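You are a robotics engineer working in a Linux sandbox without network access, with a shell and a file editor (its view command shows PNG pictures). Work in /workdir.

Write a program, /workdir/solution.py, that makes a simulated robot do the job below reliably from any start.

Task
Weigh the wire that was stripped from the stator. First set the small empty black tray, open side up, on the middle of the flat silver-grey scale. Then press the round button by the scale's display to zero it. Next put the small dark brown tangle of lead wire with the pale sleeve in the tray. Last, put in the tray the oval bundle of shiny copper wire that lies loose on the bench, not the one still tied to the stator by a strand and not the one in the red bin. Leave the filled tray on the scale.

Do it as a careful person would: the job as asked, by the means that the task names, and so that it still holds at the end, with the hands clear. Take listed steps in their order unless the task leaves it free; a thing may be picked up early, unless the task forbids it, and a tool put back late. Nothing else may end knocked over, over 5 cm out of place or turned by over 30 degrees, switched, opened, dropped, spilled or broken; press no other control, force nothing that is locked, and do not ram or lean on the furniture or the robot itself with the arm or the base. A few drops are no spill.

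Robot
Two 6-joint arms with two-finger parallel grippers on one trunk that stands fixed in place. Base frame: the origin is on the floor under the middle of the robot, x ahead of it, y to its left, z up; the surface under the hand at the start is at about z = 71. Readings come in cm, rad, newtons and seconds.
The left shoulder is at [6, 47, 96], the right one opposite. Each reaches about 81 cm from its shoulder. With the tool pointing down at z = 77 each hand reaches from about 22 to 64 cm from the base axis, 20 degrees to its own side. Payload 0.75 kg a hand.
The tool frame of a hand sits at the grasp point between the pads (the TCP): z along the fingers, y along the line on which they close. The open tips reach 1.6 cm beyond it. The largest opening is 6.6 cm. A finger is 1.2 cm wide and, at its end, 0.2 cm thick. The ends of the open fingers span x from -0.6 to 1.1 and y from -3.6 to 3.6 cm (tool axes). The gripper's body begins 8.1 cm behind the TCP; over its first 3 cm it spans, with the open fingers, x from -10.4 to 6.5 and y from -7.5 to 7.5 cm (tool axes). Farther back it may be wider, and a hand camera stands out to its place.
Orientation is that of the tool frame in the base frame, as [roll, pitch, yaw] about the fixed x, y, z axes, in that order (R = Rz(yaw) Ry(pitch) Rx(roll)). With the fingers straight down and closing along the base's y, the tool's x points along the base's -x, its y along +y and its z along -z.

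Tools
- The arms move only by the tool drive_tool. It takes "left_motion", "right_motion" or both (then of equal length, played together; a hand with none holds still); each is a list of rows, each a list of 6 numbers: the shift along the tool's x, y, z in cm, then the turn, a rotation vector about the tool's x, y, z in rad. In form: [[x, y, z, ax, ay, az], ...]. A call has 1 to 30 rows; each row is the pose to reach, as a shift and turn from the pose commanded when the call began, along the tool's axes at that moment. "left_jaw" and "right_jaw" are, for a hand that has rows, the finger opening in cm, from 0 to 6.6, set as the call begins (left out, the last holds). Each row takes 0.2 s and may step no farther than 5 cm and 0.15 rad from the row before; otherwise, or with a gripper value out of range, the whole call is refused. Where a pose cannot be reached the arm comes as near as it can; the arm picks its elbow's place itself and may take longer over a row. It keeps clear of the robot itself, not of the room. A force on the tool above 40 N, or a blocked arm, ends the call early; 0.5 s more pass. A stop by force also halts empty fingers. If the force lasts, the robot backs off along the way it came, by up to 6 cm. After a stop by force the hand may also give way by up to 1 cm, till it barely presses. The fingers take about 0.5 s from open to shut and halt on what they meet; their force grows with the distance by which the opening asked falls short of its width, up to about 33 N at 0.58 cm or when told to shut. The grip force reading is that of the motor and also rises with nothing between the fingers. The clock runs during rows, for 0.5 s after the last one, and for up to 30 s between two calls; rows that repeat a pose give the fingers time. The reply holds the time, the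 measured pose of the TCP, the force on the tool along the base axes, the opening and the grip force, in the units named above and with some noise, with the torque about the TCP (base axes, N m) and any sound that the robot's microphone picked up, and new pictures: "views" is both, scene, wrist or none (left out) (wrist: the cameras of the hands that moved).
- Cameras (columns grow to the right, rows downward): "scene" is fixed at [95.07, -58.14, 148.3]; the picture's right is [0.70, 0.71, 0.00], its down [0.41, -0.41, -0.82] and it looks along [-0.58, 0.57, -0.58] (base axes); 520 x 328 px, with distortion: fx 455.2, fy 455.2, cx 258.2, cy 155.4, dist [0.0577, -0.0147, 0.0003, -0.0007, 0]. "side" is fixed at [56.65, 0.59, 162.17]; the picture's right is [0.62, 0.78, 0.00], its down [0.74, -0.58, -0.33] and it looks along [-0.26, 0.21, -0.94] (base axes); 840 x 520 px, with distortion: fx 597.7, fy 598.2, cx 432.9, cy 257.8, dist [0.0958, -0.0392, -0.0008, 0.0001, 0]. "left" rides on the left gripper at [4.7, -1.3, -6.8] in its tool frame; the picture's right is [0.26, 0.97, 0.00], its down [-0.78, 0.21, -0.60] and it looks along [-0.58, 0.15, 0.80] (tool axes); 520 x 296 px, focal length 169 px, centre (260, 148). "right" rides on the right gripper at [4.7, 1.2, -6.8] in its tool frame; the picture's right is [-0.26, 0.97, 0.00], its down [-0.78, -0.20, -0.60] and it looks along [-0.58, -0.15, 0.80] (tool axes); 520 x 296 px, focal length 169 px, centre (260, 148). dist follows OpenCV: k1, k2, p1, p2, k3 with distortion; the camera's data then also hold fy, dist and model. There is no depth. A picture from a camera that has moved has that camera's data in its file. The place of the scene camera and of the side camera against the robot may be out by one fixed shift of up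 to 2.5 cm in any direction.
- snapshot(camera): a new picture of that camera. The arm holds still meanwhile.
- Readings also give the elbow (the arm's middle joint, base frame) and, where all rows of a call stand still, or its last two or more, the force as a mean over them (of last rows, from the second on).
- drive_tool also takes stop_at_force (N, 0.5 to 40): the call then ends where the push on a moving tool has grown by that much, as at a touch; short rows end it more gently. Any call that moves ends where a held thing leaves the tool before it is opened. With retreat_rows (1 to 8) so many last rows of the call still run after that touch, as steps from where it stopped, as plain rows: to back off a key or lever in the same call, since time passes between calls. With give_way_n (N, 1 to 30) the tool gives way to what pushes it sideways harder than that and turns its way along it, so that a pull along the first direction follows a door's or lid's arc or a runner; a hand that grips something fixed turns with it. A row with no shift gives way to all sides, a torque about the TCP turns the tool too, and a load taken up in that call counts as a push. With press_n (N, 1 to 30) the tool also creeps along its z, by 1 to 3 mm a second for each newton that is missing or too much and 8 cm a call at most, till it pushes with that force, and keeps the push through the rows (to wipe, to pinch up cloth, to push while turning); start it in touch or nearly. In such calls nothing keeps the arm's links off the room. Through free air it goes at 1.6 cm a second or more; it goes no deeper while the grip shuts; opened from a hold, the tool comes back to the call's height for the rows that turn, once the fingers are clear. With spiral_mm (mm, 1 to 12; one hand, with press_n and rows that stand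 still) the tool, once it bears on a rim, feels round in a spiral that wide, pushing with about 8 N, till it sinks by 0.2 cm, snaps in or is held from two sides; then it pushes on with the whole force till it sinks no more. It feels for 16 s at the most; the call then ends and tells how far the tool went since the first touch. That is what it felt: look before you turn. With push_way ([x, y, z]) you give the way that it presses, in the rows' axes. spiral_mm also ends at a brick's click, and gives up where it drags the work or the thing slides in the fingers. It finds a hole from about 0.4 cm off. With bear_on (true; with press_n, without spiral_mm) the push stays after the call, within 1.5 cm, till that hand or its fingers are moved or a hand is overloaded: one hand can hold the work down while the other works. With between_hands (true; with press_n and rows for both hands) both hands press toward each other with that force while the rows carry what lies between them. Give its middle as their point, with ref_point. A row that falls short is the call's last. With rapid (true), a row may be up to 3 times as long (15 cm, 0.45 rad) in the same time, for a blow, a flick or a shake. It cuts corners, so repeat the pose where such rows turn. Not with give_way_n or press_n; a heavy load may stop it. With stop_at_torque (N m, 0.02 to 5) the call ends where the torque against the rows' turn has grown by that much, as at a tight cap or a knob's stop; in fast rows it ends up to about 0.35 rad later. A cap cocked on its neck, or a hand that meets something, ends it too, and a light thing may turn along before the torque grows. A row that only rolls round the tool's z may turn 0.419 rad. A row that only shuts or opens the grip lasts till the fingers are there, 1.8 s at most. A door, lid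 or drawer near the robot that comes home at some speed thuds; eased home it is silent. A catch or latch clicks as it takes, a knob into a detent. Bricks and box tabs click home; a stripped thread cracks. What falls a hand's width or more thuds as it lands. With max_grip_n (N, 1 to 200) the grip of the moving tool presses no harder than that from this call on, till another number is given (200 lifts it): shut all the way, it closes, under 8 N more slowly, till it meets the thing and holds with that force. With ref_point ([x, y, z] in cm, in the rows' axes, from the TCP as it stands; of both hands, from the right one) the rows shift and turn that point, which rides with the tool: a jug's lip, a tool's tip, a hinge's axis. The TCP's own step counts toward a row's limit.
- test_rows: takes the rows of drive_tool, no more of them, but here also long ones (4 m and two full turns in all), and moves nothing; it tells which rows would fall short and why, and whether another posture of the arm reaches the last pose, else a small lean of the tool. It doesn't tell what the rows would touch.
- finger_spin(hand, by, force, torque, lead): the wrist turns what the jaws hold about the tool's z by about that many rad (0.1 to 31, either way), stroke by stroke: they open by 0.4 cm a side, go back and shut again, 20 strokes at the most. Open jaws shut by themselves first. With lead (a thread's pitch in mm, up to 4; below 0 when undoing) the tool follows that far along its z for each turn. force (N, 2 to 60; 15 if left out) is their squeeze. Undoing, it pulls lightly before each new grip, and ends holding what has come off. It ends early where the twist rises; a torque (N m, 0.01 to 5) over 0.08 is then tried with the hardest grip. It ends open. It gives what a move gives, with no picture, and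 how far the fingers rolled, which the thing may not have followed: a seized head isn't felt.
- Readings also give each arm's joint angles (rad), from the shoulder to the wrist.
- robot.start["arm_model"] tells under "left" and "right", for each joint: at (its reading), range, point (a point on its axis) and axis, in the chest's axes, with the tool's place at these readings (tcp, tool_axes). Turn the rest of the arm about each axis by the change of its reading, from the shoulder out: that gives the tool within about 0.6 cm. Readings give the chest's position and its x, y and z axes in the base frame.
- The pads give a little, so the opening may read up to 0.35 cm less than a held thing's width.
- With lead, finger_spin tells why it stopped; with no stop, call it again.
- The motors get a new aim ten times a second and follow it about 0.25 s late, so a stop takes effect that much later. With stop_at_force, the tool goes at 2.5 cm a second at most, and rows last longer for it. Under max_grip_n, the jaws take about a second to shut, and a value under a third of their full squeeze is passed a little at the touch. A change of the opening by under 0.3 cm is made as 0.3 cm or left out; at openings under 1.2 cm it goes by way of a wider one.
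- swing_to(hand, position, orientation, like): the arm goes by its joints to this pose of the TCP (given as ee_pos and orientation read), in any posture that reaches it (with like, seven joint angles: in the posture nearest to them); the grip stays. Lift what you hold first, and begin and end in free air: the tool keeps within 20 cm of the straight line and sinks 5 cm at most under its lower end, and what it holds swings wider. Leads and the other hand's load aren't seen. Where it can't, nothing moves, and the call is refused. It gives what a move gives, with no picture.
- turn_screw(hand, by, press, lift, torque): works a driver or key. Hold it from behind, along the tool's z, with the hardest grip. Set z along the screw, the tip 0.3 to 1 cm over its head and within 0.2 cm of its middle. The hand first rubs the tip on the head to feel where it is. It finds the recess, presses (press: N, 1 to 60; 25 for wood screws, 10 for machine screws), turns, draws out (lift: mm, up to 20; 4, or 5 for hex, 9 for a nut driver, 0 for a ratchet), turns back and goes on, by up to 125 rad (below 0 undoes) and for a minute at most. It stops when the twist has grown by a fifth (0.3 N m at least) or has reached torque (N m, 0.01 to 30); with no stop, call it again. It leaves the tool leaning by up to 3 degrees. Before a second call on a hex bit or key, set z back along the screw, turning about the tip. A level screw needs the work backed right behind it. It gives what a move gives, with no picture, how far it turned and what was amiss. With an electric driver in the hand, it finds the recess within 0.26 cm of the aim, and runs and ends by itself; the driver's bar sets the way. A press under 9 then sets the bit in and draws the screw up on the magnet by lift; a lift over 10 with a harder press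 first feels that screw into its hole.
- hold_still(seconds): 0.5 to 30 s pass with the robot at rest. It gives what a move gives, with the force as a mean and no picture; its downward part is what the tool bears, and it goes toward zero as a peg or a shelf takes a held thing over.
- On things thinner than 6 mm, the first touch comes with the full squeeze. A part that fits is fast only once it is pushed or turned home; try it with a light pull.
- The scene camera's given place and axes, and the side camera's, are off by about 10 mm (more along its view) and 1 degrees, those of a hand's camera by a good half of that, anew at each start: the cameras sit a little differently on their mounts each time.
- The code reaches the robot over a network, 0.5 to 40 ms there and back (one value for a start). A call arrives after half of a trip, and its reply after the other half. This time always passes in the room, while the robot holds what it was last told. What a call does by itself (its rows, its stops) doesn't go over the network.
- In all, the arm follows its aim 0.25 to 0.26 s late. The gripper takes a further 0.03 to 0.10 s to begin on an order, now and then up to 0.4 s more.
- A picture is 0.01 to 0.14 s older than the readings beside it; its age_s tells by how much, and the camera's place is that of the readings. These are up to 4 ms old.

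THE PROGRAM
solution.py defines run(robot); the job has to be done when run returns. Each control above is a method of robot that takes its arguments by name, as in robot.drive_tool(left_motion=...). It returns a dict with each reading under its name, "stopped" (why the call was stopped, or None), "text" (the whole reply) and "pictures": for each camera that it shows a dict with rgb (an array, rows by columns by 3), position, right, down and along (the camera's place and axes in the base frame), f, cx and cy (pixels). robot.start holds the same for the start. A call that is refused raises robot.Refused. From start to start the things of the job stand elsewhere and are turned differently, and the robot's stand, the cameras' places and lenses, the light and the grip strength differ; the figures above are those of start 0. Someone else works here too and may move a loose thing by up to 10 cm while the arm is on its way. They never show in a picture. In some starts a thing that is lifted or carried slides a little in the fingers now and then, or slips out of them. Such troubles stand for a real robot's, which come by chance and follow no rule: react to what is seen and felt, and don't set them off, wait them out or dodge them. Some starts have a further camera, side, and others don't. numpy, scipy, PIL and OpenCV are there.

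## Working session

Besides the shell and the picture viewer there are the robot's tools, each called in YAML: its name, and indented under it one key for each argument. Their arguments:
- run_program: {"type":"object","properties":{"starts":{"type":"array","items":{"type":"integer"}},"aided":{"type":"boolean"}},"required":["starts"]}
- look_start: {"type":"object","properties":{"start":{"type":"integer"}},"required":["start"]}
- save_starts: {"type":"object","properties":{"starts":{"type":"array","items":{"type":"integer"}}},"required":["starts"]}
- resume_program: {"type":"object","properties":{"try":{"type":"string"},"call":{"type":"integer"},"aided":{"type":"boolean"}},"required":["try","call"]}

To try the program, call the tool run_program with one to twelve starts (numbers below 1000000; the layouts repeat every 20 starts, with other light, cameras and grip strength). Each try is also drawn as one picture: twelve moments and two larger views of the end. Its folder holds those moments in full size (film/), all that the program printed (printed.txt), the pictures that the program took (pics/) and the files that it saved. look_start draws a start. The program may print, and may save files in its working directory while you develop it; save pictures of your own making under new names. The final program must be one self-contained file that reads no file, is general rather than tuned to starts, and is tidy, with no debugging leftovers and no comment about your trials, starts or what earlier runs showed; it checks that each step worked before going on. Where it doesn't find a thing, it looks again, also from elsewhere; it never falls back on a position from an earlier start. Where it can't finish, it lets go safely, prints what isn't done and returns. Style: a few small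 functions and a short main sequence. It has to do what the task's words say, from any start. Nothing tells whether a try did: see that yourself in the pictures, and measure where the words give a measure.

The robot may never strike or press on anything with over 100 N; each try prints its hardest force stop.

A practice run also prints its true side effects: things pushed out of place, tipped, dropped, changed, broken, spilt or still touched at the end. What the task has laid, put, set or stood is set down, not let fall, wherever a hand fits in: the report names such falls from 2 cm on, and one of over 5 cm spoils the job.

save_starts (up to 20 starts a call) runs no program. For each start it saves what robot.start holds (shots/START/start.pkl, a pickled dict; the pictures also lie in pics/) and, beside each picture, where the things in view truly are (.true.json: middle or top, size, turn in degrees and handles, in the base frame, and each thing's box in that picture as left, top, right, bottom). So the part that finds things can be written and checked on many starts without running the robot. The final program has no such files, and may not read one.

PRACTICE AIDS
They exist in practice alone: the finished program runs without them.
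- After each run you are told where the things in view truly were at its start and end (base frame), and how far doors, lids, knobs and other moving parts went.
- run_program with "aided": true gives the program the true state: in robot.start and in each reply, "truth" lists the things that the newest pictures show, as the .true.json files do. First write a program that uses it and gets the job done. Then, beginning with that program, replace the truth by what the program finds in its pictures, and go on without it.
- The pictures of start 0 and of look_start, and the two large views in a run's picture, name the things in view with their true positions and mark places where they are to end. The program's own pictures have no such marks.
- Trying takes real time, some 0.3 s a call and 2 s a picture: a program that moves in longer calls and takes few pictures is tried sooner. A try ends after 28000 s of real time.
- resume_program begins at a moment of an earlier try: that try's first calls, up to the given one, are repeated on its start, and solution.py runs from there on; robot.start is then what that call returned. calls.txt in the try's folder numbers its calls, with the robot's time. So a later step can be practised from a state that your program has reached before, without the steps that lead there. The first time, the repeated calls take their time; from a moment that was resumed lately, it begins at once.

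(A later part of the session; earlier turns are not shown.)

```bash
cd /workdir; cat dev/p1_vision.py; cat dev/wrap.py
```

```text
"""Weigh the stripped wire: tray onto the scale, zero it, then the lead tangle and the copper bundle into the tray.

Lengths are cm and angles rad. A pose is (x, y, z, yaw), with z at the thing's foot. All places are kept in one
frame that is fixed to the scale; every camera and both hands are calibrated against the scale's outline.
"""
import collections
import copy
import itertools

import cv2
import numpy as np
from scipy import ndimage
from scipy.optimize import least_squares
from scipy.spatial import ConvexHull
from scipy.spatial.transform import Rotation

BENCH = 71.0
DECK = BENCH + 1.8
UP = np.array([0.0, 0.0, 1.0])
PAN = np.array([1.8, 0.0, 0.0])  # middle of the weighing area; the scale's x points away from its display
DISPLAY = np.array([-8.6, 0.0, 0.0])
BUTTON = np.array([-8.6, -5.5, 0.25])
TRAY = np.array([7.5, 6.5, 3.0])  # half length, half width, height
WALL = 0.38
ZONE = np.array([43.0, 12.0, BENCH]), np.array([20.0, 48.0])  # middle and half size of the bench within reach

# Mixes of log red, green and blue.
GREY = np.array([1, 1, 1], np.float32) / 3
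CREAM = np.array([-1, 2, -1], np.float32)
RED = np.array([1, -1, 0], np.float32)
WARM = np.array([1, 0, -1], np.float32)
YELLOW = np.array([-0.5, 1.5, -1], np.float32)
CELL = 0.15  # of the plans in which wire is looked for


# ---------------------------------------------------------------- geometry

def turn(vector):
    return cv2.Rodrigues(np.array(vector, float))[0]


def turn_between(start, end):
    return Rotation.from_matrix(end @ start.T).as_rotvec()


def placed(points, pose):
    """Carry points from a thing's own frame to where the thing stands."""
    return np.asarray(points) @ turn(UP * pose[3]).T + pose[:3]


def apart(a, b):
    return np.hypot(a[0] - b[0], a[1] - b[1])


def lattice(*axes):
    return np.array(list(itertools.product(*axes)), float)


def outline(half_x, half_y, radius, step, middle=(0, 0, 0)):
    """Points and outward normals round a level rectangle with rounded corners."""
    x, y = half_x - radius, half_y - radius
    spots = [(s * x, t, s, 0) for s in (1, -1) for t in np.arange(step / 2 - y, y, step)]
    spots += [(t, s * y, 0, s) for s in (1, -1) for t in np.arange(step / 2 - x, x, step)]
    for angle in (np.arange(12) + 0.5) * np.pi / 6 if radius else ():
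        c, s = np.cos(angle), np.sin(angle)
        spots.append((np.sign(c) * x, np.sign(s) * y, c, s))
    core, normals = (np.pad(part, ((0, 0), (0, 1))) for part in np.hsplit(np.array(spots), 2))
    return core + radius * normals + middle, normals


# ---------------------------------------------------------------- pictures

class View:
    """A picture in log colours, with its camera. Hidden pixels are NaN."""

    def __init__(self, picture):
        self.eye = np.array(picture["position"], float)
        self.axes = np.array([picture[key] for key in ("right", "down", "along")], float)
        self.focal = np.array([picture["f"], picture.get("fy", picture["f"])])
        self.centre = np.array([picture["cx"], picture["cy"]])
        self.dist = picture.get("dist", np.zeros(5))
        self.colour = np.log(picture["rgb"].astype(np.float32) + 10)

    def moved(self, rotation, old, new):
        """The same picture, its camera turned about the point `old`, which is then shifted to `new`."""
        view = copy.copy(self)
        view.eye, view.axes = rotation @ (self.eye - old) + new, self.axes @ rotation.T
        return view

    def nudged(self, change, pivot):
        """The same for a shift and a turn about the pivot, given as six numbers."""
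        return self.moved(turn(change[3:]), pivot, pivot + change[:3])

    def pixels(self, points):
        local = (points - self.eye) @ self.axes.T
        flat = local[..., :2] / np.maximum(local[..., 2:], 0.1)
        square = np.minimum((flat ** 2).sum(-1, keepdims=True), 2)
        return flat * (1 + self.dist[0] * square + self.dist[1] * square ** 2) * self.focal + self.centre

    def read(self, pixels):
        return cv2.remap(self.colour, pixels.astype(np.float32), None, cv2.INTER_LINEAR, borderValue=(np.nan,) * 3)

    def without(self, points):
        """The same picture with the convex thing that has these corners hidden."""
        view = copy.copy(self)
        corners = cv2.convexHull(self.pixels(points).astype(np.int32))
        view.colour = cv2.fillConvexPoly(self.colour.copy(), corners, (np.nan,) * 3)
        return view

    def plan(self, middle, reach, cell):
        """The level plane round a point as seen from straight above, and the place of each of its cells."""
        x, y = (np.arange(-count, count + 1) * cell for count in np.rint(np.ones(2) * reach / cell))
        grid = np.stack(np.broadcast_arrays(middle[0] + x[:, None], middle[1] + y, middle[2]), -1)
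        return self.read(self.pixels(grid)), grid


def blurred(image, cells):
    return cv2.GaussianBlur(image.astype(np.float32), (0, 0), cells)


def shaped(image, operation, across):
    """A morphological operation on a plan, with a disc that is so many cm across."""
    disc = cv2.getStructuringElement(cv2.MORPH_ELLIPSE, (int(across / CELL) | 1,) * 2)
    return cv2.morphologyEx(image.astype(np.float32), operation, disc)


def search(view, tests, middle, reach, degrees, cell=0.4):
    """The pose that best passes the tests, and its score from -1 to 1.

    A test is (points, others, mix): in that mix of colours, each point is to be higher than its partner.
    """
    size, margin = 2 * np.rint(np.ones(2) * reach / cell).astype(int) + 1, round(15 / cell)
    layers = [[view.plan(middle + UP * side[0, 2], reach + margin * cell, cell)[0] @ mix for side in sides]
              for *sides, mix in tests]
    best = (None, -np.inf)
    for yaw in np.radians(degrees):
        total = np.zeros(size, np.float32)
        for (*sides, _), (first, second) in zip(tests, layers):
            high, low = (np.rint((side @ turn(UP * yaw).T)[:, :2] / cell).astype(int) + margin for side in sides)
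            for (i, j), (k, m) in zip(high, low):
                step = first[i:i + size[0], j:j + size[1]] - second[k:k + size[0], m:m + size[1]]
                total += np.clip(cv2.patchNaNs(step, 0), -1, 1)
        total /= sum(len(test[0]) for test in tests)
        if total.max() > best[1]:
            shift = (np.array(np.unravel_index(total.argmax(), total.shape)) - size // 2) * cell
            best = (np.array([*(middle[:2] + shift), middle[2], yaw]), total.max())
    return best


def snap(view, edges, pivot, spread, reaches=(6, 4, 2, 2)):
    """Shift and turn the camera about the pivot till a model's edges lie on those of the picture.

    edges is (points, tangents, mixes): in its mix of colours, each edge is lower to the right of its tangent.
    Returns the shift and turn, and the share of the edges that fit.
    """
    points, tangents, mixes = edges
    change, spread = np.zeros(6), np.array(spread)

    def seen(change, points=points):
        return view.nudged(change, pivot).pixels(points)

    for reach in reaches:
        start = seen(change)
        across = (seen(change, points + 0.01 * tangents) - start) @ [[0, 1], [-1, 0]]
        across /= np.linalg.norm(across, axis=1, keepdims=True) + 1e-9
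        steps = np.arange(-reach - 1, reach + 1.1, 0.25)
        profile = (view.read(start[:, None] + steps[:, None] * across[:, None]) * mixes[:, None]).sum(axis=2)
        drop, steps = np.nan_to_num(profile[:, :-8] - profile[:, 8:]), steps[4:-4]
        peak = np.argmax(drop * (1 - 0.4 * (steps / reach) ** 2), axis=1)
        visible = np.isfinite(profile).all(axis=1)
        weight = np.clip(drop[np.arange(len(peak)), peak] / 0.1, 0, 1) * visible * (abs(steps[peak]) < reach)

        def misses(change):
            return ((seen(change) - start) * across).sum(axis=1) - steps[peak]

        change = least_squares(lambda c: np.r_[weight * misses(c) / (0.15 * reach + 0.2), c / spread],
                               change, loss="cauchy", x_scale=spread).x
    return change, np.sum((abs(misses(change)) < 1) & (weight > 0.3)) / max(visible.sum(), 0.3 * len(points))


# ---------------------------------------------------------------- finding things

def scale_edges(scale):
    """Outline, display and button. The far end is told from the wood by its hue, since lamps glare on it."""
    parts = outline(11, 8.5, 2, 0.7), outline(1.2, 3.1, 0, 0.4, DISPLAY), outline(0.9, 0.9, 0.9, 1, BUTTON - 0.1 * UP)
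    points, normals = (np.vstack(part) for part in zip(*parts))
    mixes = np.select([points[:, :1] > 10, points[:, 2:] > 0], [-WARM, -GREY], GREY)
    return placed(points, scale), np.cross(UP, normals) @ turn(UP * scale[3]).T, mixes


def find_scale(view, middle, reach, degrees=range(0, 360, 5)):
    """A bright plate with a greenish display and a dark button."""
    rim, out = outline(11, 8.5, 2, 1.5)
    rim, out = rim[rim[:, 0] < 9], out[rim[:, 0] < 9]
    panel, beside = outline(1.2, 3.1, 0, 1.2, DISPLAY)
    knob, around = outline(0.9, 0.9, 0.9, 1, BUTTON)
    tests = [(rim - 0.8 * out, rim + 0.8 * out, GREY * 8), (panel - 0.5 * beside, panel + 0.7 * beside, CREAM * 15),
             (knob + 0.7 * around, knob - 0.4 * around, GREY * 5)]
    scale, score = search(view, tests, middle, reach, degrees)
    change, share = snap(view, scale_edges(scale), scale[:3], [1, 1, 1.5, 0.03, 0.03, 0.1], (8, 6, 4, 2, 2))
    return scale - [change[0], change[1], 0, change[5]] if score > 0.5 and share > 0.7 else None


def aligned(view, scale, spread):
    """The view with its camera moved so that the scale, which it shows nearly in place, lies where it should."""
    change, share = snap(view, scale_edges(scale), view.eye, spread, (8, 6, 4, 2, 2))
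    return view.nudged(change, view.eye) if share > 0.8 else None


def registered(view, scale, spread):
    """The same for a camera that may be some centimetres and degrees off."""
    seen = find_scale(view, scale[:3], 8, np.degrees(scale[3]) + np.arange(-12, 13, 3))
    if seen is None:
        return None
    return aligned(view.moved(turn(UP * (scale[3] - seen[3])), seen[:3], scale[:3]), scale, spread)


def tray_edges(tray, eye):
    """The top edge of each wall's dark face: the inner or the outer one, whichever is turned to the camera."""
    points, normals = outline(TRAY[0], TRAY[1], 1.2, 0.5, UP * TRAY[2])
    points, normals = placed(points, tray), normals @ turn(UP * tray[3]).T
    outer = ((eye - points) * normals).sum(axis=1, keepdims=True) > 0
    return points - WALL * normals * ~outer, np.cross(UP, normals), np.where(outer, GREY, -GREY)


def find_tray(view, middle, reach):
    """Four walls that are darker than both the floor within and the ground without."""
    wall, out = outline(TRAY[0] - 0.35, TRAY[1] - 0.35, 1, 1.5, UP * 1.5)
    tests = [(wall + 2.4 * out, wall, GREY * 2), (wall - 2.4 * out, wall, GREY * 2)]
    tray, score = search(view, tests, middle, reach, range(0, 180, 4))
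    edges, rim = tray_edges(tray, view.eye), tray[:3] + UP * TRAY[2]
    fits = [snap(view, edges, rim, [1, 1, 0.6, 0.03, 0.03, 0.1], (first, 6, 4, 2, 2)) for first in (6, 12, 20)]
    change, share = max(fits, key=lambda fit: fit[1] - 0.04 * abs(fit[0][2]))
    return tray - [change[0], change[1], 0, change[5]] if score > 0.35 and share > 0.82 else None


def find_stator(view, middle, reach):
    """An upright ring whose two cream winding frames stand out from its steel core and from the bench."""
    tests, hub = [], 8 * UP
    for x, z in (1.6, 7.3), (5.0, 6.7), (7.5, 4.5), (8.2, 1.5), (8.2, -1.5), (7.5, -4.5), (5.0, -6.7), (1.6, -7.3):
        frame = lattice((-x, x), (-3.8, 3.8), [z])
        tests.append((hub + frame, hub + frame * [1.35, 1, 1.35], YELLOW * 8 + GREY * 2))
        tests += [(hub + frame, hub + frame * [1.1, share, 1.1], YELLOW * 12) for share in (0.1, 0.45) if z > 0]
    view = copy.copy(view)
    view.colour = blurred(view.colour, 1)
    stator, score = search(view, tests, middle, reach, range(0, 180, 6), cell=0.6)
    return stator if score > 0.38 else None


def oval(points, eye, half_height):
    """Pose, length and width of the lying oval thing whose outline covers these points of its middle plane."""
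    middle = points.mean(axis=0)
    slant = (middle - eye)[:2] / (middle - eye)[2] * half_height
    squares, axes = np.linalg.eigh(4 * np.cov(points[:, :2].T, bias=True) - np.outer(slant, slant))
    width, length = 2 * np.sqrt(np.maximum(squares, 0))
    return np.array([*(middle - UP * half_height), np.arctan2(axes[1, 1], axes[0, 1])]), length, width


def balanced_plan(view, middle, reach):
    """A plan with the colour of the dark bench mat taken out, its grid, and where it is hidden."""
    plan, grid = view.plan(middle, reach, CELL)
    hidden = np.isnan(plan[..., 0])
    seen = plan[~hidden]
    mat = np.median(seen[seen @ GREY <= np.quantile(seen @ GREY, 0.6)], axis=0) if len(seen) else 0
    return np.nan_to_num(plan - mat), grid, hidden


def copper(plan):
    dull, glaring = (plan @ RED > 0.25) & (plan @ WARM > 0.45), (plan @ RED > 0.15) & (plan @ GREY > 0.3)
    return shaped(shaped((dull | glaring) & (plan @ CREAM < -0.1), cv2.MORPH_CLOSE, 1.2), cv2.MORPH_OPEN, 2) > 0


def find_bundle(view, middle, reach):
    """The loose bundle is a copper oval of 10 by 5 cm; the ball that hangs on the stator is a third smaller."""
    plan, grid, hidden = balanced_plan(view, middle + 2.3 * UP, reach + 6)
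    labels, count = ndimage.label(copper(plan))
    cut = set(labels[ndimage.binary_dilation(hidden, border_value=1)])
    ovals = [oval(grid[labels == k], view.eye, 2.3) for k in range(1, count + 1) if k not in cut]
    return next((pose for pose, length, width in ovals if 9.1 < length < 13 and 45 < length * width < 80), None)


def wire_and_sleeve(plan):
    """How much each cell looks like the tangle's dark maroon wire, and whether it is of a short pale sleeve."""
    grey, cream = blurred(plan @ GREY, 0.12 / CELL), blurred(plan @ CREAM, 0.25 / CELL)
    ground = cv2.resize(ndimage.median_filter(cream[::5, ::5], 11), cream.shape[::-1])
    maroon, dark = np.minimum(ground, 0.03) - cream, shaped(grey, cv2.MORPH_BLACKHAT, 4)
    wire = np.clip(np.min([maroon / 0.1, dark / 0.45, (0.6 - blurred(plan @ WARM, 0.2 / CELL)) / 0.2], axis=0), 0, 1)
    labels, _ = ndimage.label(shaped(shaped(grey, cv2.MORPH_TOPHAT, 2) > 0.3, cv2.MORPH_OPEN, 0.6))
    area, tint = (np.bincount(labels.ravel(), weights)[labels] * CELL ** 2 for weights in (None, cream.ravel()))
    return wire, (labels > 0) & (0.8 < area) & (area < 5.2) & (tint > -0.01 * area) & (maroon < 0.03)


def find_tangle(view, middle, reach):
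    """The tangle is a small patch of wire together with the sleeve that it touches, if that isn't underneath."""
    plan, grid, hidden = balanced_plan(view, middle + 1.3 * UP, reach + 4)
    free = shaped(copper(plan) | hidden, cv2.MORPH_DILATE, 1.3) == 0
    wire, sleeve = (part * free for part in wire_and_sleeve(plan))
    likeness = blurred(wire, 0.6 / CELL) * (0.5 + 0.5 * shaped(blurred(sleeve, 0.4 / CELL), cv2.MORPH_DILATE, 5))
    seed = np.unravel_index(likeness.argmax(), likeness.shape)
    near = np.linalg.norm(grid - grid[seed], axis=2) < 3.8
    labels, _ = ndimage.label(shaped(near & ((wire > 0.4) | sleeve), cv2.MORPH_CLOSE, 0.9))
    if likeness[seed] < 0.38 or not labels[seed]:
        return None
    pose, length, width = oval(grid[labels == labels[seed]], view.eye, 1.3)
    return pose if 2.8 < length < 7.5 and 1.4 < width < 5 else None


def shows_zero(view, scale):
    """Whether the display's text is as short as "0 g"; the tray's weight takes twice the width."""
    display, _ = view.moved(turn(-UP * scale[3]), scale[:3], np.zeros(3)).plan(DISPLAY, np.array([0.8, 2.8]), 0.05)
    ink = (display @ GREY).min(axis=0)
    columns = np.flatnonzero(ink < (ink.min() + np.median(display @ GREY)) / 2)
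    return columns.size > 0 and 2.1 < 0.05 * np.ptp(columns) < 2.95


# ---- development wrapper
import pickle as _pk, time as _tm, traceback as _tb, sys as _sys
np.set_printoptions(precision=2, suppress=True, linewidth=200)
_LOG = []; _B = []; _TR = {}; _OUT = []; _print = print
def print(*a):
    t = ' '.join(map(str, a)); _OUT.append(t)
    if _sys._getframe(1).f_code.co_name[0] not in '_<' and not t.startswith(('   ', 'things', 'Traceback')): _print(t)
def _pack(v):
    d = dict(v.__dict__); c = d.pop("colour"); d["hid"] = np.packbits(np.isnan(c[..., 0]))
    d["rgb"] = np.clip(np.rint(np.exp(np.nan_to_num(c)) - 10), 0, 255).astype(np.uint8); return d
def _who(n=2):
    f = _sys._getframe(n); out = []
    while f and f.f_code.co_name not in ("run", "_run"):
        if not f.f_code.co_name.startswith(("_", "<")): out.append(f.f_code.co_name)
        f = f.f_back
    return "/".join(out[::-1])
class _Proxy:
    def __init__(s, r): s._r = r; s.start = r.start; s.Refused = r.Refused; s.n = 0; s.note(r.start)
    def note(s, rep):
        for t in rep.get("truth") or []:
            o = _TR.get(t["name"])
            if o and "centre" in t and (np.linalg.norm(np.subtract(o["centre"], t["centre"])) > 0.3) and t["name"] in ("small tray", "lead wire tangle", "finished copper bundle", "scrap scale", "nearly stripped stator"):
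                print("   TRUTH", t["name"], t["centre"], t.get("yaw"), t.get("tilt"))
            _TR[t["name"]] = t
    def __getattr__(s, k):
        def call(**kw):
            rep = getattr(s._r, k)(**kw); s.n += 1; s.note(rep)
            if rep.get("stopped") or rep.get("heard"): print("   #%d" % s.n, "STOP", rep.get("stopped"), "HEARD", rep.get("heard"))
            _LOG.append(dict(kind="call", n=s.n, name=k, kw=kw, reply={a: b for a, b in rep.items() if a != "pictures"}))
            return rep
        return call
def _wrap(cls, name, after):
    old = getattr(cls, name)
    def _new(self, *a, **k):
        r = old(self, *a, **k); after(self, r, *a, **k); return r
    setattr(cls, name, _new)
def _keep(tag, v, h=None):
    _LOG.append(dict(kind="view", tag=tag, who=_who(3), view=_pack(v), things=copy.deepcopy(_B[0].things), truth=dict(_TR), n=_B[0].robot.n,
                     hand=h and dict(pose=h.pose(), shift=h.shift, twist=h.twist, gap=float(h.reading("finger_gap")))))
def _ran(h, r, poses, touching=False):
    p, R = h.pose()
    print("#%d" % h.robot.n, "t%.0f" % h.reply["time_s"], h.side[0], _who(3), len(poses), "to", poses[-1][0], "err", p - poses[-1][0], "deg", np.degrees(turn_between(poses[-1][1], R)).round(1), "F", h.reading("force"), "gap", h.reading("finger_gap"))
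_wrap(Hand, "follow", _ran)
_wrap(Hand, "look", lambda h, v: _keep(h.side, v, h))
_wrap(Hand, "grip", lambda h, r, g: print("#%d" % h.robot.n, "grip", round(float(g), 2), "->", h.reading("finger_gap"), h.reading("grasp_force")))
_wrap(Hand, "__init__", lambda h, r, *a: print("camera", h.side, h.mount))
_wrap(Hand, "calibrate", lambda h, r, *a: print("calibrated", h.side, h.shift, np.degrees(turn_between(np.eye(3), h.twist))))
_wrap(Bench, "picture", lambda b, v, c: _keep(c, v))
_wrap(Bench, "find", lambda b, r, n, *a: print("find", n, _who(3), None if r is None else np.r_[r[:3], np.degrees(r[3])]))
_wrap(Bench, "plan", lambda b, r, n, *a: print("plan None") if r is None else print("plan", n, r[0].side, "pick", r[1][0], "z", r[1][1][:, 2], "x", r[1][1][:, 0], "place", r[2][0], "z", r[2][1][:, 2], "x", r[2][1][:, 0]))
_wrap(Bench, "__init__", lambda b, r, *a: _B.append(b))
_run = run
def run(robot):
    _LOG.clear(); _OUT.clear(); _B.clear(); _TR.clear(); t0 = _tm.process_time()
    try: _run(_Proxy(robot))
    except Exception: print(_tb.format_exc()); _print("CRASH", _tb.format_exc()[-200:])
    finally:
        print("things", {k: np.r_[v[:3], np.degrees(v[3])] for k, v in _B[0].things.items() if v is not None}, "cpu", round(_tm.process_time() - t0, 1))
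        open("out.txt", "w").write("\n".join(_OUT) + "\n")
        _pk.dump(_LOG, open("log.pkl", "wb"))
```

```bash
cd /workdir; grep -h "STOP" runs/*/out.txt | sed 's/#[0-9]*//; s/[0-9.]\+/N/g' | sort | uniq -c | sort -rn | head -30; ls runs | tail -20
```

```text
     38     STOP None HEARD click
      3     STOP stopped in row N (right hand): the held thing left the tool; the commanded pose is now the measured one HEARD None
      3     STOP stopped in row N (left hand): the held thing left the tool; the commanded pose is now the measured one HEARD None
      3     STOP stopped in row N (left hand): the force on the tool passed its limit at N N (the readings are from after the stop); the commanded pose is now the measured one HEARD None
      2     STOP stopped in row N (right hand): the force on the tool passed its limit at N N (the readings are from after the stop); the commanded pose is now the measured one HEARD None
013_start477
013_start498
013_start519
013_start520
013_start541
013_start562
013_start586
013_start607
014_start477
014_start519
014_start586
014_start628
014_start649
014_start670
014_start691
014_start712
014_start733
014_start755
014_start776
014_start798
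```

```bash
cd /workdir; grep -h -B1 -A2 "carry/touch" runs/014_*/out.txt | grep -v "set_down" | cut -c1-170 | head -150
```

```text
#22 t41 r persist/put/carry/move 12 to [ 35.29 -29.59  78.62] err [-0.05  0.24 -0.08] deg [ 0.1  0.1 -0.1] F [1.2 1.9 6.8] gap 3.59
#23 t44 r persist/put/carry/touch 8 to [ 35.29 -29.59  73.62] err [ 0.15 -0.    0.02] deg [ 0.2 -0.1  0.1] F [-6.9 -4.3  7.7] gap 3.59
#24 grip 0.0 -> 0.34 33.4
   TRUTH small tray [37.7, -23.9, 76.3] -110.0 1
--
#47 t89 l persist/put/carry/move 4 to [43.8  36.28 77.99] err [0.02 0.08 0.11] deg [ 0.3 -0.1 -0.2] F [ 2.2 -0.3  4.5] gap 4.99
#48 t92 l persist/put/carry/touch 9 to [42.87 35.94 73.09] err [ 0.16 -0.06  0.33] deg [-0.3 -0.1  0.1] F [ 8.1 -0.4 13.7] gap 4.91
#49 grip 0.0 -> 2.08 32.8
   TRUTH lead wire tangle [43.4, 35.0, 78.8] -69.0 11
--
#64 t126 l persist/put/carry/move 1 to [46.89 21.08 78.11] err [ 0.04  0.03 -0.12] deg [-0.1  0.1  0.2] F [-2.7  2.4 -5.8] gap 6.58
#65 t128 l persist/put/carry/touch 8 to [45.65 21.11 73.27] err [ 0.3  -0.18  0.46] deg [-0.2 -0.5  0.2] F [ 5.6 -2.6  5.7] gap 6.58
#66 grip 0.0 -> 4.94 32.9
   TRUTH finished copper bundle [45.8, 20.0, 79.5] 0.0 0
--
#22 t43 r persist/put/carry/move 11 to [ 32.27 -26.46  78.31] err [-0.15  0.23  0.14] deg [-0.  -0.1  0.1] F [3.  3.1 6.9] gap 3.6
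#23 t45 r persist/put/carry/touch 9 to [ 31.09 -26.81  73.47] err [ 0.09 -0.    0.08] deg [ 0.2  0.4 -0. ] F [2.7 2.6 5.5] gap 3.6
   TRUTH small tray [30.5, -21.5, 72.5] -164.0 0
#24 grip 0.0 -> 0.36 27.1
--
#46 t94 l persist/put/carry/move 4 to [39.12 43.31 77.61] err [-0.06  0.05  0.12] deg [-0.2  0.  -0.1] F [2.1 2.2 6.1] gap 4.96
#47 t97 l persist/put/carry/touch 9 to [39.09 42.07 72.77] err [0.14 0.17 0.22] deg [0.1 0.1 0. ] F [-8.8  3.4 16. ] gap 5.06
   #48 STOP stopped in row 1 (left hand): the force on the tool passed its limit at 40 N (the readings are from after the stop); the commanded pose is now the measured on
#49 grip 3.98 -> 3.96 0.0
--
#55 t108 l persist/put/carry/move 4 to [38.88 43.35 77.61] err [-0.3   0.01 -0.06] deg [-0.2  0.8  0.3] F [-1.3  1.1  5.5] gap 5.04
#56 t110 l persist/put/carry/touch 8 to [38.8  42.11 72.77] err [0.36 0.11 0.25] deg [-0.1 -0.5  0. ] F [-10.9   3.2  13. ] gap 5.12
   TRUTH lead wire tangle [40.0, 41.2, 72.2] -94.0 0
   #57 STOP stopped in row 1 (left hand): the force on the tool passed its limit at 51 N (the readings are from after the stop); the commanded pose is now the measured on
--
#64 t121 l persist/put/carry/move 4 to [38.6  43.39 77.61] err [-0.12  0.14 -0.04] deg [-0.2  0.2  0.1] F [-9.7  0.4  6. ] gap 5.0
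#65 t123 l persist/put/carry/touch 8 to [38.42 42.16 72.77] err [0.11 0.07 0.23] deg [0.1 0.1 0.2] F [-11.    3.8  13.5] gap 5.08
#66 grip 0.0 -> 2.12 26.8
   TRUTH lead wire tangle [39.9, 41.2, 78.9] -101.0 1
--
#80 t154 l persist/put/carry/move 6 to [44.17 18.41 78.11] err [-0.2   0.17  0.01] deg [ 0.2  0.3 -0.1] F [ 1.4 -0.7  4.5] gap 6.6
#81 t156 l persist/put/carry/touch 8 to [43.81 19.59 73.27] err [ 0.06 -0.1  -0.  ] deg [-0.3 -0.2 -0.1] F [ 1.7 -2.3  4.6] gap 6.6
#82 grip 0.0 -> 4.96 26.7
   TRUTH finished copper bundle [44.9, 19.7, 79.6] -71.0 1
--
#21 t40 l persist/put/carry/move 12 to [ 32.21 -10.3   78.02] err [ 0.15  0.07 -0.16] deg [ 0.3 -0.3  0.1] F [-7.2 15.4  4.7] gap 3.59
#22 t42 l persist/put/carry/touch 8 to [ 32.93 -12.58  73.64] err [-0.03  0.14 -0.  ] deg [-0.1  0.1  0.1] F [-11.2  23.1   6.6] gap 3.59
#23 grip 0.0 -> 0.0 22.8
#24 grip 2.0 -> 2.0 0.0
--
#33 t60 l persist/put/carry/move 1 to [37.94 -3.64 78.52] err [ 0.28 -0.06  0.18] deg [-0.1 -0.2  0.2] F [  9.8 -16.4  -4.6] gap 3.59
#34 t62 l persist/put/carry/touch 9 to [38.32 -4.82 73.68] err [-0.14  0.23 -0.09] deg [ 0.3  0.1 -0. ] F [-11.7  19.9   6.5] gap 3.59
#35 grip 0.0 -> 0.34 28.9
   TRUTH small tray [30.3, -6.0, 75.0] 109.0 2
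--
   TRUTH small tray [36.8, 0.5, 73.7] 107.0 8
#57 t101 l persist/put/carry/touch 9 to [32.13 -1.   73.62] err [ 0.2  -0.52  0.84] deg [-0.5 -0.8 -0.2] F [-5.7 11.7 13.1] gap 3.59
#58 grip 0.0 -> 0.34 29.3
   TRUTH small tray [36.5, 1.2, 75.5] 106.0 10
--
#81 t142 l persist/put/carry/move 1 to [47.7  43.19 77.61] err [-0.05 -0.15  0.  ] deg [ 0.   0.1 -0.3] F [ 5.8 -0.1  5.1] gap 4.99
#82 t145 l persist/put/carry/touch 9 to [46.67 42.51 72.77] err [ 0.02  0.05 -0.  ] deg [-0.1  0.   0. ] F [5.  0.8 7.7] gap 4.99
#83 grip 0.0 -> 2.08 29.0
   TRUTH lead wire tangle [45.1, 43.1, 78.9] 35.0 0
--
#96 t174 l persist/put/carry/move 5 to [45.49 27.97 78.42] err [-0.05  0.15  0.07] deg [-0.   0.1 -0.3] F [-12.7   7.2   4.8] gap 6.58
#97 t177 l persist/put/carry/touch 9 to [45.49 27.97 73.42] err [ 0.19 -0.11  0.04] deg [0.5 0.  0.2] F [-9.1  5.3  7.3] gap 6.58
#98 grip 0.0 -> 4.94 29.2
   TRUTH finished copper bundle [44.0, 28.5, 79.9] 118.0 1
--
#27 t48 r persist/put/carry/move 1 to [ 30.9  -18.7   78.52] err [ 0.03 -0.08 -0.06] deg [-0.4 -0.2  0.4] F [0.4 1.3 4.9] gap 3.59
#28 t50 r persist/put/carry/touch 8 to [ 31.97 -19.32  73.68] err [-0.04 -0.1  -0.04] deg [-0.   0.2 -0. ] F [-7.9 -8.9  6.7] gap 3.59
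#29 grip 0.0 -> 0.34 32.9
   TRUTH small tray [37.1, -14.5, 76.3] -120.0 1
--
#53 t96 l persist/put/carry/move 4 to [39.02 46.68 77.61] err [-0.06 -0.04  0.03] deg [-0.1  0.2 -0.1] F [3.  0.7 6.6] gap 5.0
#54 t99 l persist/put/carry/touch 9 to [38.64 45.51 72.77] err [-0.07 -0.07 -0.03] deg [-0.2  0.3 -0.1] F [2.6 1.9 9.8] gap 5.0
   TRUTH lead wire tangle [39.9, 44.6, 72.2] 77.0 3
#55 grip 0.0 -> 2.11 32.9
--
#69 t127 l persist/put/carry/move 5 to [43.01 27.97 78.13] err [-0.05  0.04 -0.14] deg [-0.2  0.6 -0.1] F [21.2 -9.2 -7.8] gap 6.57
#70 t130 l persist/put/carry/touch 8 to [40.91 28.79 73.67] err [ 0.15 -0.16  0.34] deg [-0.2 -0.2 -0.1] F [ 5.3 -2.2  4.9] gap 6.57
   TRUTH finished copper bundle [42.3, 27.2, 73.4] -76.0 6
#71 grip 0.0 -> 5.07 32.5
--
#24 t50 r persist/put/carry/move 12 to [ 36.28 -20.62  78.02] err [ 0.06 -0.06 -0.04] deg [-0.2  0.2 -0.1] F [14.   5.6 -8. ] gap 3.61
#25 t52 r persist/put/carry/touch 8 to [ 34.09 -19.65  73.64] err [0.2  0.03 0.02] deg [ 0.1 -0.5  0. ] F [3.4 2.2 3.9] gap 3.61
#26 grip 0.0 -> 0.33 32.8
   TRUTH small tray [35.7, -14.5, 76.2] 156.0 0
--
#47 t98 l persist/put/carry/move 3 to [45.28 47.87 77.99] err [-0.03  0.08  0.1 ] deg [-0.1  0.1 -0.3] F [-1.7 -0.3  4.8] gap 4.99
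#48 t100 l persist/put/carry/touch 9 to [44.55 47.2  73.09] err [ 0.28 -0.19  0.02] deg [-0.  -0.2  0.1] F [3.7 0.8 5.5] gap 4.99
   TRUTH lead wire tangle [43.5, 45.5, 72.2] -50.0 5
#49 grip 0.0 -> 2.18 33.2
--
#63 t133 l persist/put/carry/move 5 to [53.75 26.25 78.11] err [-0.06  0.02 -0.16] deg [ 0.1  0.2 -0.1] F [-22.1   8.9   4.8] gap 6.6
#64 t135 l persist/put/carry/touch 8 to [52.51 26.25 73.27] err [ 0.1  -0.03  0.09] deg [-0.4 -0.2  0.2] F [ 5.2 -1.2  4.3] gap 6.6
   TRUTH finished copper bundle [50.9, 25.3, 73.3] -1.0 1
#65 grip 0.0 -> 4.93 32.8
--
#22 t43 r persist/put/carry/move 12 to [ 34.51 -28.55  78.62] err [0.13 0.11 0.23] deg [ 0.4 -0.1 -0. ] F [3.9 2.8 5.8] gap 3.61
#23 t46 r persist/put/carry/touch 9 to [ 34.51 -28.55  73.62] err [-0.02 -0.12 -0.03] deg [-0.1  0.2 -0.1] F [-6.9 -6.1  6.7] gap 3.61
#24 grip 0.0 -> 0.35 33.3
   TRUTH small tray [37.9, -23.5, 76.5] -121.0 0
--
#49 t89 l persist/put/carry/move 4 to [43.45 38.48 77.99] err [-0.11 -0.02  0.16] deg [-0.1  0.4 -0.1] F [-10.9   3.    5.5] gap 4.99
#50 t91 l persist/put/carry/touch 9 to [44.1  37.74 73.09] err [0.02 0.07 0.25] deg [0.2 0.2 0.3] F [-17.    5.7  16.7] gap 5.08
   TRUTH lead wire tangle [44.1, 35.4, 72.3] -142.0 8
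#51 grip 0.0 -> 2.12 32.7
--
#70 t136 l persist/put/carry/move 5 to [45.45 19.82 77.99] err [ 0.13 -0.03  0.07] deg [-0.  -0.1 -0.1] F [ 3.7 -1.   5.1] gap 6.6
#71 t139 l persist/put/carry/touch 9 to [44.5  18.57 73.24] err [0.21 0.25 0.71] deg [-0.1 -0.3  0.1] F [-8.6 10.  16.2] gap 6.51
#72 grip 0.0 -> 4.97 32.9
   TRUTH finished copper bundle [44.5, 17.0, 79.1] -89.0 1
--
#22 t42 r persist/put/carry/move 12 to [ 41.38 -18.6   78.52] err [-0.19  0.23  0.11] deg [ 0.4 -0.1  0.1] F [-9.3 -4.6  5. ] gap 3.6
#23 t44 r persist/put/carry/touch 9 to [ 42.6  -18.39  73.68] err [ 0.02  0.07 -0.09] deg [-0.   0.3 -0.2] F [-11.6  -8.6   6.8] gap 3.6
#24 grip 0.0 -> 0.34 32.5
   TRUTH small tray [41.3, -12.9, 75.6] -79.0 2
--
#48 t90 l persist/put/carry/move 4 to [49.07 46.35 77.61] err [0.12 0.22 0.18] deg [-0.1 -0.3  0.4] F [4.9 0.9 4.9] gap 4.99
#49 t92 l persist/put/carry/touch 9 to [47.96 45.8  72.77] err [0.05 0.07 0.1 ] deg [ 0.2 -0.1  0.1] F [4.8 0.6 4.9] gap 4.99
#50 grip 0.0 -> 2.08 32.0
   TRUTH lead wire tangle [46.0, 43.6, 78.8] -154.0 1
--
#63 t121 l persist/put/carry/move 6 to [46.54 26.39 77.99] err [ 0.16 -0.02  0.13] deg [ 0.1  0.1 -0.5] F [ 4.5 -1.6  5. ] gap 6.58
#64 t124 l persist/put/carry/touch 9 to [45.17 27.15 73.24] err [ 0.03 -0.1  -0.05] deg [-0.2 -0.1 -0.1] F [11.3 -5.6  7.1] gap 6.58
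#65 grip 0.0 -> 4.99 30.9
   TRUTH finished copper bundle [44.4, 26.3, 79.8] -64.0 2
--
#26 t49 r persist/put/carry/move 12 to [ 40.6  -19.42  78.52] err [-0.07  0.12  0.24] deg [ 0.4 -0.3  0.2] F [3.5 4.6 5.9] gap 3.6
#27 t52 r persist/put/carry/touch 9 to [ 41.58 -20.16  73.68] err [0.12 0.1  0.19] deg [ 0.3 -0.  -0.2] F [-10.6  -8.3  13. ] gap 3.57
#28 grip 0.0 -> 0.35 24.3
   TRUTH small tray [44.8, -18.0, 75.6] -130.0 1
--
#50 t94 l persist/put/carry/move 5 to [48.44 36.9  77.81] err [ 0.2  -0.05  0.28] deg [ 0.1  0.  -0.2] F [16.5 -2.7 -6.1] gap 4.99
#51 t97 l persist/put/carry/touch 9 to [47.45 35.67 73.06] err [0.11 0.15 0.09] deg [-0.3 -0.3  0.4] F [ 2.2 -0.2  5.2] gap 4.99
#52 grip 0.0 -> 2.18 23.8
   TRUTH lead wire tangle [46.1, 31.5, 78.9] -88.0 2
--
#67 t137 l persist/put/carry/move 6 to [51.67 23.31 78.29] err [ 0.24 -0.11 -0.07] deg [ 0.1 -0.   0.3] F [-1.3  1.   3.7] gap 6.56
#68 t140 l persist/put/carry/touch 8 to [50.68 23.4  73.39] err [ 0.04 -0.24  0.04] deg [ 0.1  0.3 -0.5] F [ 1.7 -1.2  5.3] gap 6.56
#69 grip 0.0 -> 5.09 23.4
   TRUTH finished copper bundle [49.2, 20.2, 79.5] 86.0 0
--
#27 t47 r persist/put/carry/move 1 to [ 38.76 -23.85  78.62] err [-0.   -0.03 -0.07] deg [-0.  -0.2  0.1] F [ 8.4  7.1 -7. ] gap 3.6
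#28 t49 r persist/put/carry/touch 8 to [ 38.76 -23.85  73.62] err [ 0.04 -0.03  0.08] deg [-0.1  0.  -0.2] F [-9.  -7.3  6.3] gap 3.6
   TRUTH small tray [36.9, -16.9, 72.5] -88.0 0
#29 grip 0.0 -> 0.34 29.9
--
#53 t94 l persist/put/carry/move 4 to [43.85 37.43 77.61] err [0.21 0.05 0.13] deg [-0.2 -0.1 -0.1] F [ 4.7 -0.7  5.9] gap 4.99
#54 t96 l persist/put/carry/touch 9 to [42.62 37.36 72.77] err [ 0.01 -0.01  0.06] deg [0.  0.1 0.1] F [3.9 0.3 4.6] gap 4.99
   TRUTH lead wire tangle [41.9, 36.9, 72.2] -175.0 0
#55 grip 0.0 -> 2.08 29.6
--
```

```bash
cd /workdir; grep -B3 -A3 "left the tool" runs/*/out.txt | cut -c1-200; ls runs/014_start586
```

```text
runs/011_start372/out.txt-   TRUTH small tray [44.6, -18.0, 75.9] -129.0 1
runs/011_start372/out.txt-#22 t39 r put/carry/move 4 to [ 41.2  -22.07  77.6 ] err [-0.12 -0.13 -0.28] deg [-0.3  0.3  0. ] F [  9.6  10.4 -11.4] gap 0.34
runs/011_start372/out.txt-   TRUTH small tray [47.5, -8.4, 73.9] -118.0 8
runs/011_start372/out.txt:   #23 STOP stopped in row 7 (right hand): the held thing left the tool; the commanded pose is now the measured one HEARD None
runs/011_start372/out.txt-#24 grip 2.0 -> 2.01 0.1
runs/011_start372/out.txt-#25 t45 r put/carry/move 6 to [47.91 -5.38 84.86] err [-0.34 -0.26 -0.67] deg [-0.6  0.7 -0. ] F [-2.8 -3.9 -8.2] gap 2.01
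runs/011_start372/out.txt:the right hand was stopped: stopped in row 7 (right hand): the held thing left the tool; the commanded pose is now the measured one
runs/011_start372/out.txt-#26 t49 r put/settled/look_at/look_from/park/travel 16 to [ 33.25 -43.26 102.45] err [-0.15 -0.15  0.05] deg [ 1.7 -1.  -0.4] F [ 1.5  1.3 -7.5] gap 2.01
runs/011_start372/out.txt-#27 t54 l put/settled/look_at/look_from/travel 16 to [41.55  4.34 95.8 ] err [ 0.17  0.16 -0.65] deg [ 1.2 -0.4  0.1] F [-16.9  22.3  -6.1] gap 6.61
runs/011_start372/out.txt-find tray put/settled None
--
runs/011_start414/out.txt-#18 t33 r put/carry/move 10 to [ 40.99 -24.75  78.44] err [-0.04  0.02 -0.05] deg [ 0.   0.2 -0.2] F [-10.2  -4.9   5.1] gap 3.6
runs/011_start414/out.txt-#19 t35 r put/carry/touch 8 to [ 42.2  -24.46  73.6 ] err [-0.11  0.14  0.01] deg [ 0.   0.2 -0. ] F [-9.4 -5.5  6.6] gap 3.6
runs/011_start414/out.txt-#20 grip 0.0 -> 0.32 33.0
runs/011_start414/out.txt:   #21 STOP stopped in row 5 (right hand): the held thing left the tool; the commanded pose is now the measured one HEARD None
runs/011_start414/out.txt-#22 grip 2.0 -> 2.01 0.0
runs/011_start414/out.txt-#23 t43 r put/carry/move 6 to [ 42.03 -24.31  84.5 ] err [-0.07  0.04 -0.31] deg [ 0.   0.4 -0.1] F [ 0.5  0.  -9.5] gap 2.01
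runs/011_start414/out.txt:the right hand was stopped: stopped in row 5 (right hand): the held thing left the tool; the commanded pose is now the measured one
runs/011_start414/out.txt-#24 t46 r put/settled/look_at/look_from/park/travel 10 to [ 31.92 -42.79 101.98] err [-0.24 -0.01  0.17] deg [ 0.4 -0.6  0.1] F [ 1.2  2.5 -9.8] gap 2.01
runs/011_start414/out.txt-#25 t49 l put/settled/look_at/look_from/travel 14 to [35.1   9.75 95.8 ] err [ 0.16  0.2  -0.43] deg [ 1.3 -0.5  0.1] F [-12.5  18.1  -5.3] gap 6.6
runs/011_start414/out.txt-find tray put/settled None
--
runs/011_start414/out.txt-   TRUTH finished copper bundle [42.8, 27.5, 73.3] -85.0 3
runs/011_start414/out.txt-#75 grip 0.0 -> 4.95 31.8
runs/011_start414/out.txt-   TRUTH finished copper bundle [42.3, 26.8, 73.3] -81.0 0
runs/011_start414/out.txt:   #76 STOP stopped in row 4 (left hand): the held thing left the tool; the commanded pose is now the measured one HEARD None
runs/011_start414/out.txt-#77 grip 2.0 -> 2.01 0.0
runs/011_start414/out.txt-#78 t149 l put/carry/move 6 to [42.84 31.36 85.46] err [-0.18  0.07 -0.44] deg [0.3 0.4 0.1] F [-3.3 -0.2 -9.9] gap 2.01
runs/011_start414/out.txt:the left hand was stopped: stopped in row 4 (left hand): the held thing left the tool; the commanded pose is now the measured one
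runs/011_start414/out.txt-#79 t152 l put/settled/look_at/look_from/travel 11 to [38.6   3.68 95.8 ] err [ 0.26  0.28 -0.08] deg [ 0.8 -0.5  0.3] F [-18.3  27.8  -7.9] gap 2.01
runs/011_start414/out.txt-#80 grip 6.6 -> 6.6 0.1
runs/011_start414/out.txt-find tray put/settled [42.36 10.35 72.8  90.4 ]
--
runs/011_start414/out.txt-   TRUTH finished copper bundle [41.7, 26.5, 73.3] -76.0 3
runs/011_start414/out.txt-#87 grip 0.0 -> 4.73 31.5
runs/011_start414/out.txt-   TRUTH finished copper bundle [41.3, 26.0, 73.3] -71.0 0
runs/011_start414/out.txt:   #88 STOP stopped in row 4 (left hand): the held thing left the tool; the commanded pose is now the measured one HEARD None
runs/011_start414/out.txt-#89 grip 2.0 -> 2.01 0.1
runs/011_start414/out.txt-#90 t170 l put/carry/move 6 to [41.73 30.53 83.55] err [-0.26  0.08 -0.95] deg [0.4 0.8 0.1] F [-0.3  0.7 -9. ] gap 2.01
runs/011_start414/out.txt:the left hand was stopped: stopped in row 4 (left hand): the held thing left the tool; the commanded pose is now the measured one
runs/011_start414/out.txt-#91 t174 l put/settled/look_at/look_from/travel 15 to [38.6   3.68 95.8 ] err [ 0.27 -0.12 -0.37] deg [ 0.6 -0.4  0.1] F [ 18.  -24.3   3.6] gap 2.01
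runs/011_start414/out.txt-#92 grip 6.6 -> 6.6 0.0
runs/011_start414/out.txt-find tray put/settled [42.34 10.31 72.8  90.43]
--
runs/014_start586/out.txt-   TRUTH small tray [31.0, -6.7, 77.1] 109.0 1
runs/014_start586/out.txt-#37 t66 l persist/put/carry/move 2 to [38.32 -4.82 77.68] err [ 0.19 -0.12  0.52] deg [-0.4 -0.6 -0.2] F [ 5.2 -9.9 -8.7] gap 0.34
runs/014_start586/out.txt-   TRUTH small tray [36.5, 1.1, 73.8] 107.0 8
runs/014_start586/out.txt:   #38 STOP stopped in row 7 (left hand): the held thing left the tool; the commanded pose is now the measured one HEARD None
runs/014_start586/out.txt-#39 t70 l persist/put/carry/set_down/travel/travel 1 to [50.69 12.39 77.68] err [-0.25 -0.01  0.07] deg [0.1 0.2 0.2] F [-12.1   8.9   3.9] gap 0.0
runs/014_start586/out.txt-#40 t72 l persist/put/carry/set_down/touch 4 to [50.69 12.39 75.38] err [ 0.02  0.1  -0.31] deg [-0.   0.3  0.1] F [-17.1  10.5   6.6] gap 0.0
runs/014_start586/out.txt-#41 grip 2.0 -> 2.0 0.0
--
runs/014_start755/out.txt-#22 t43 r persist/put/carry/move 13 to [ 30.53 -25.29  78.02] err [-0.    0.05 -0.09] deg [-0.1  0.1  0.5] F [0.2 2.3 6.5] gap 3.61
runs/014_start755/out.txt-#23 t46 r persist/put/carry/touch 8 to [ 32.88 -25.77  73.64] err [-0.08  0.12 -0.01] deg [ 0.1  0.2 -0.5] F [-6.6 -4.6  8. ] gap 3.61
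runs/014_start755/out.txt-#24 grip 0.0 -> 0.35 23.3
runs/014_start755/out.txt:   #25 STOP stopped in row 5 (right hand): the held thing left the tool; the commanded pose is now the measured one HEARD None
runs/014_start755/out.txt-#26 grip 2.0 -> 2.0 0.0
runs/014_start755/out.txt-#27 t53 r persist/put/carry/let_go/move 6 to [ 32.59 -25.63  84.51] err [-0.02 -0.07 -0.05] deg [ 0.  -0.3  0. ] F [-0.6 -1.5 -9.8] gap 2.0
runs/014_start755/out.txt:Trouble with 'set the tray on the scale': stopped in row 5 (right hand): the held thing left the tool; the commanded pose is now the measured one
runs/014_start755/out.txt-plan tray right pick [ 32.67 -25.6   73.64] z [ 0.47 -0.1  -0.88] x [-0.86  0.19 -0.48] place [45.39 -1.41 75.44] z [ 0.48 -0.   -0.88] x [-0.88  0.   -0.48]
runs/014_start755/out.txt-#28 t57 r persist/put/approach/look_from/travel 6 to [ 22.15 -15.84  87.11] err [ 0.26 -0.14 -0.25] deg [-0.4 -0.2  0. ] F [ -1.5 -12.7   0.3] gap 2.0
runs/014_start755/out.txt-#29 grip 6.6 -> 6.6 0.1
calls.txt
film
film.png
log.pkl
out.txt
pics
printed.txt
solution.py
```

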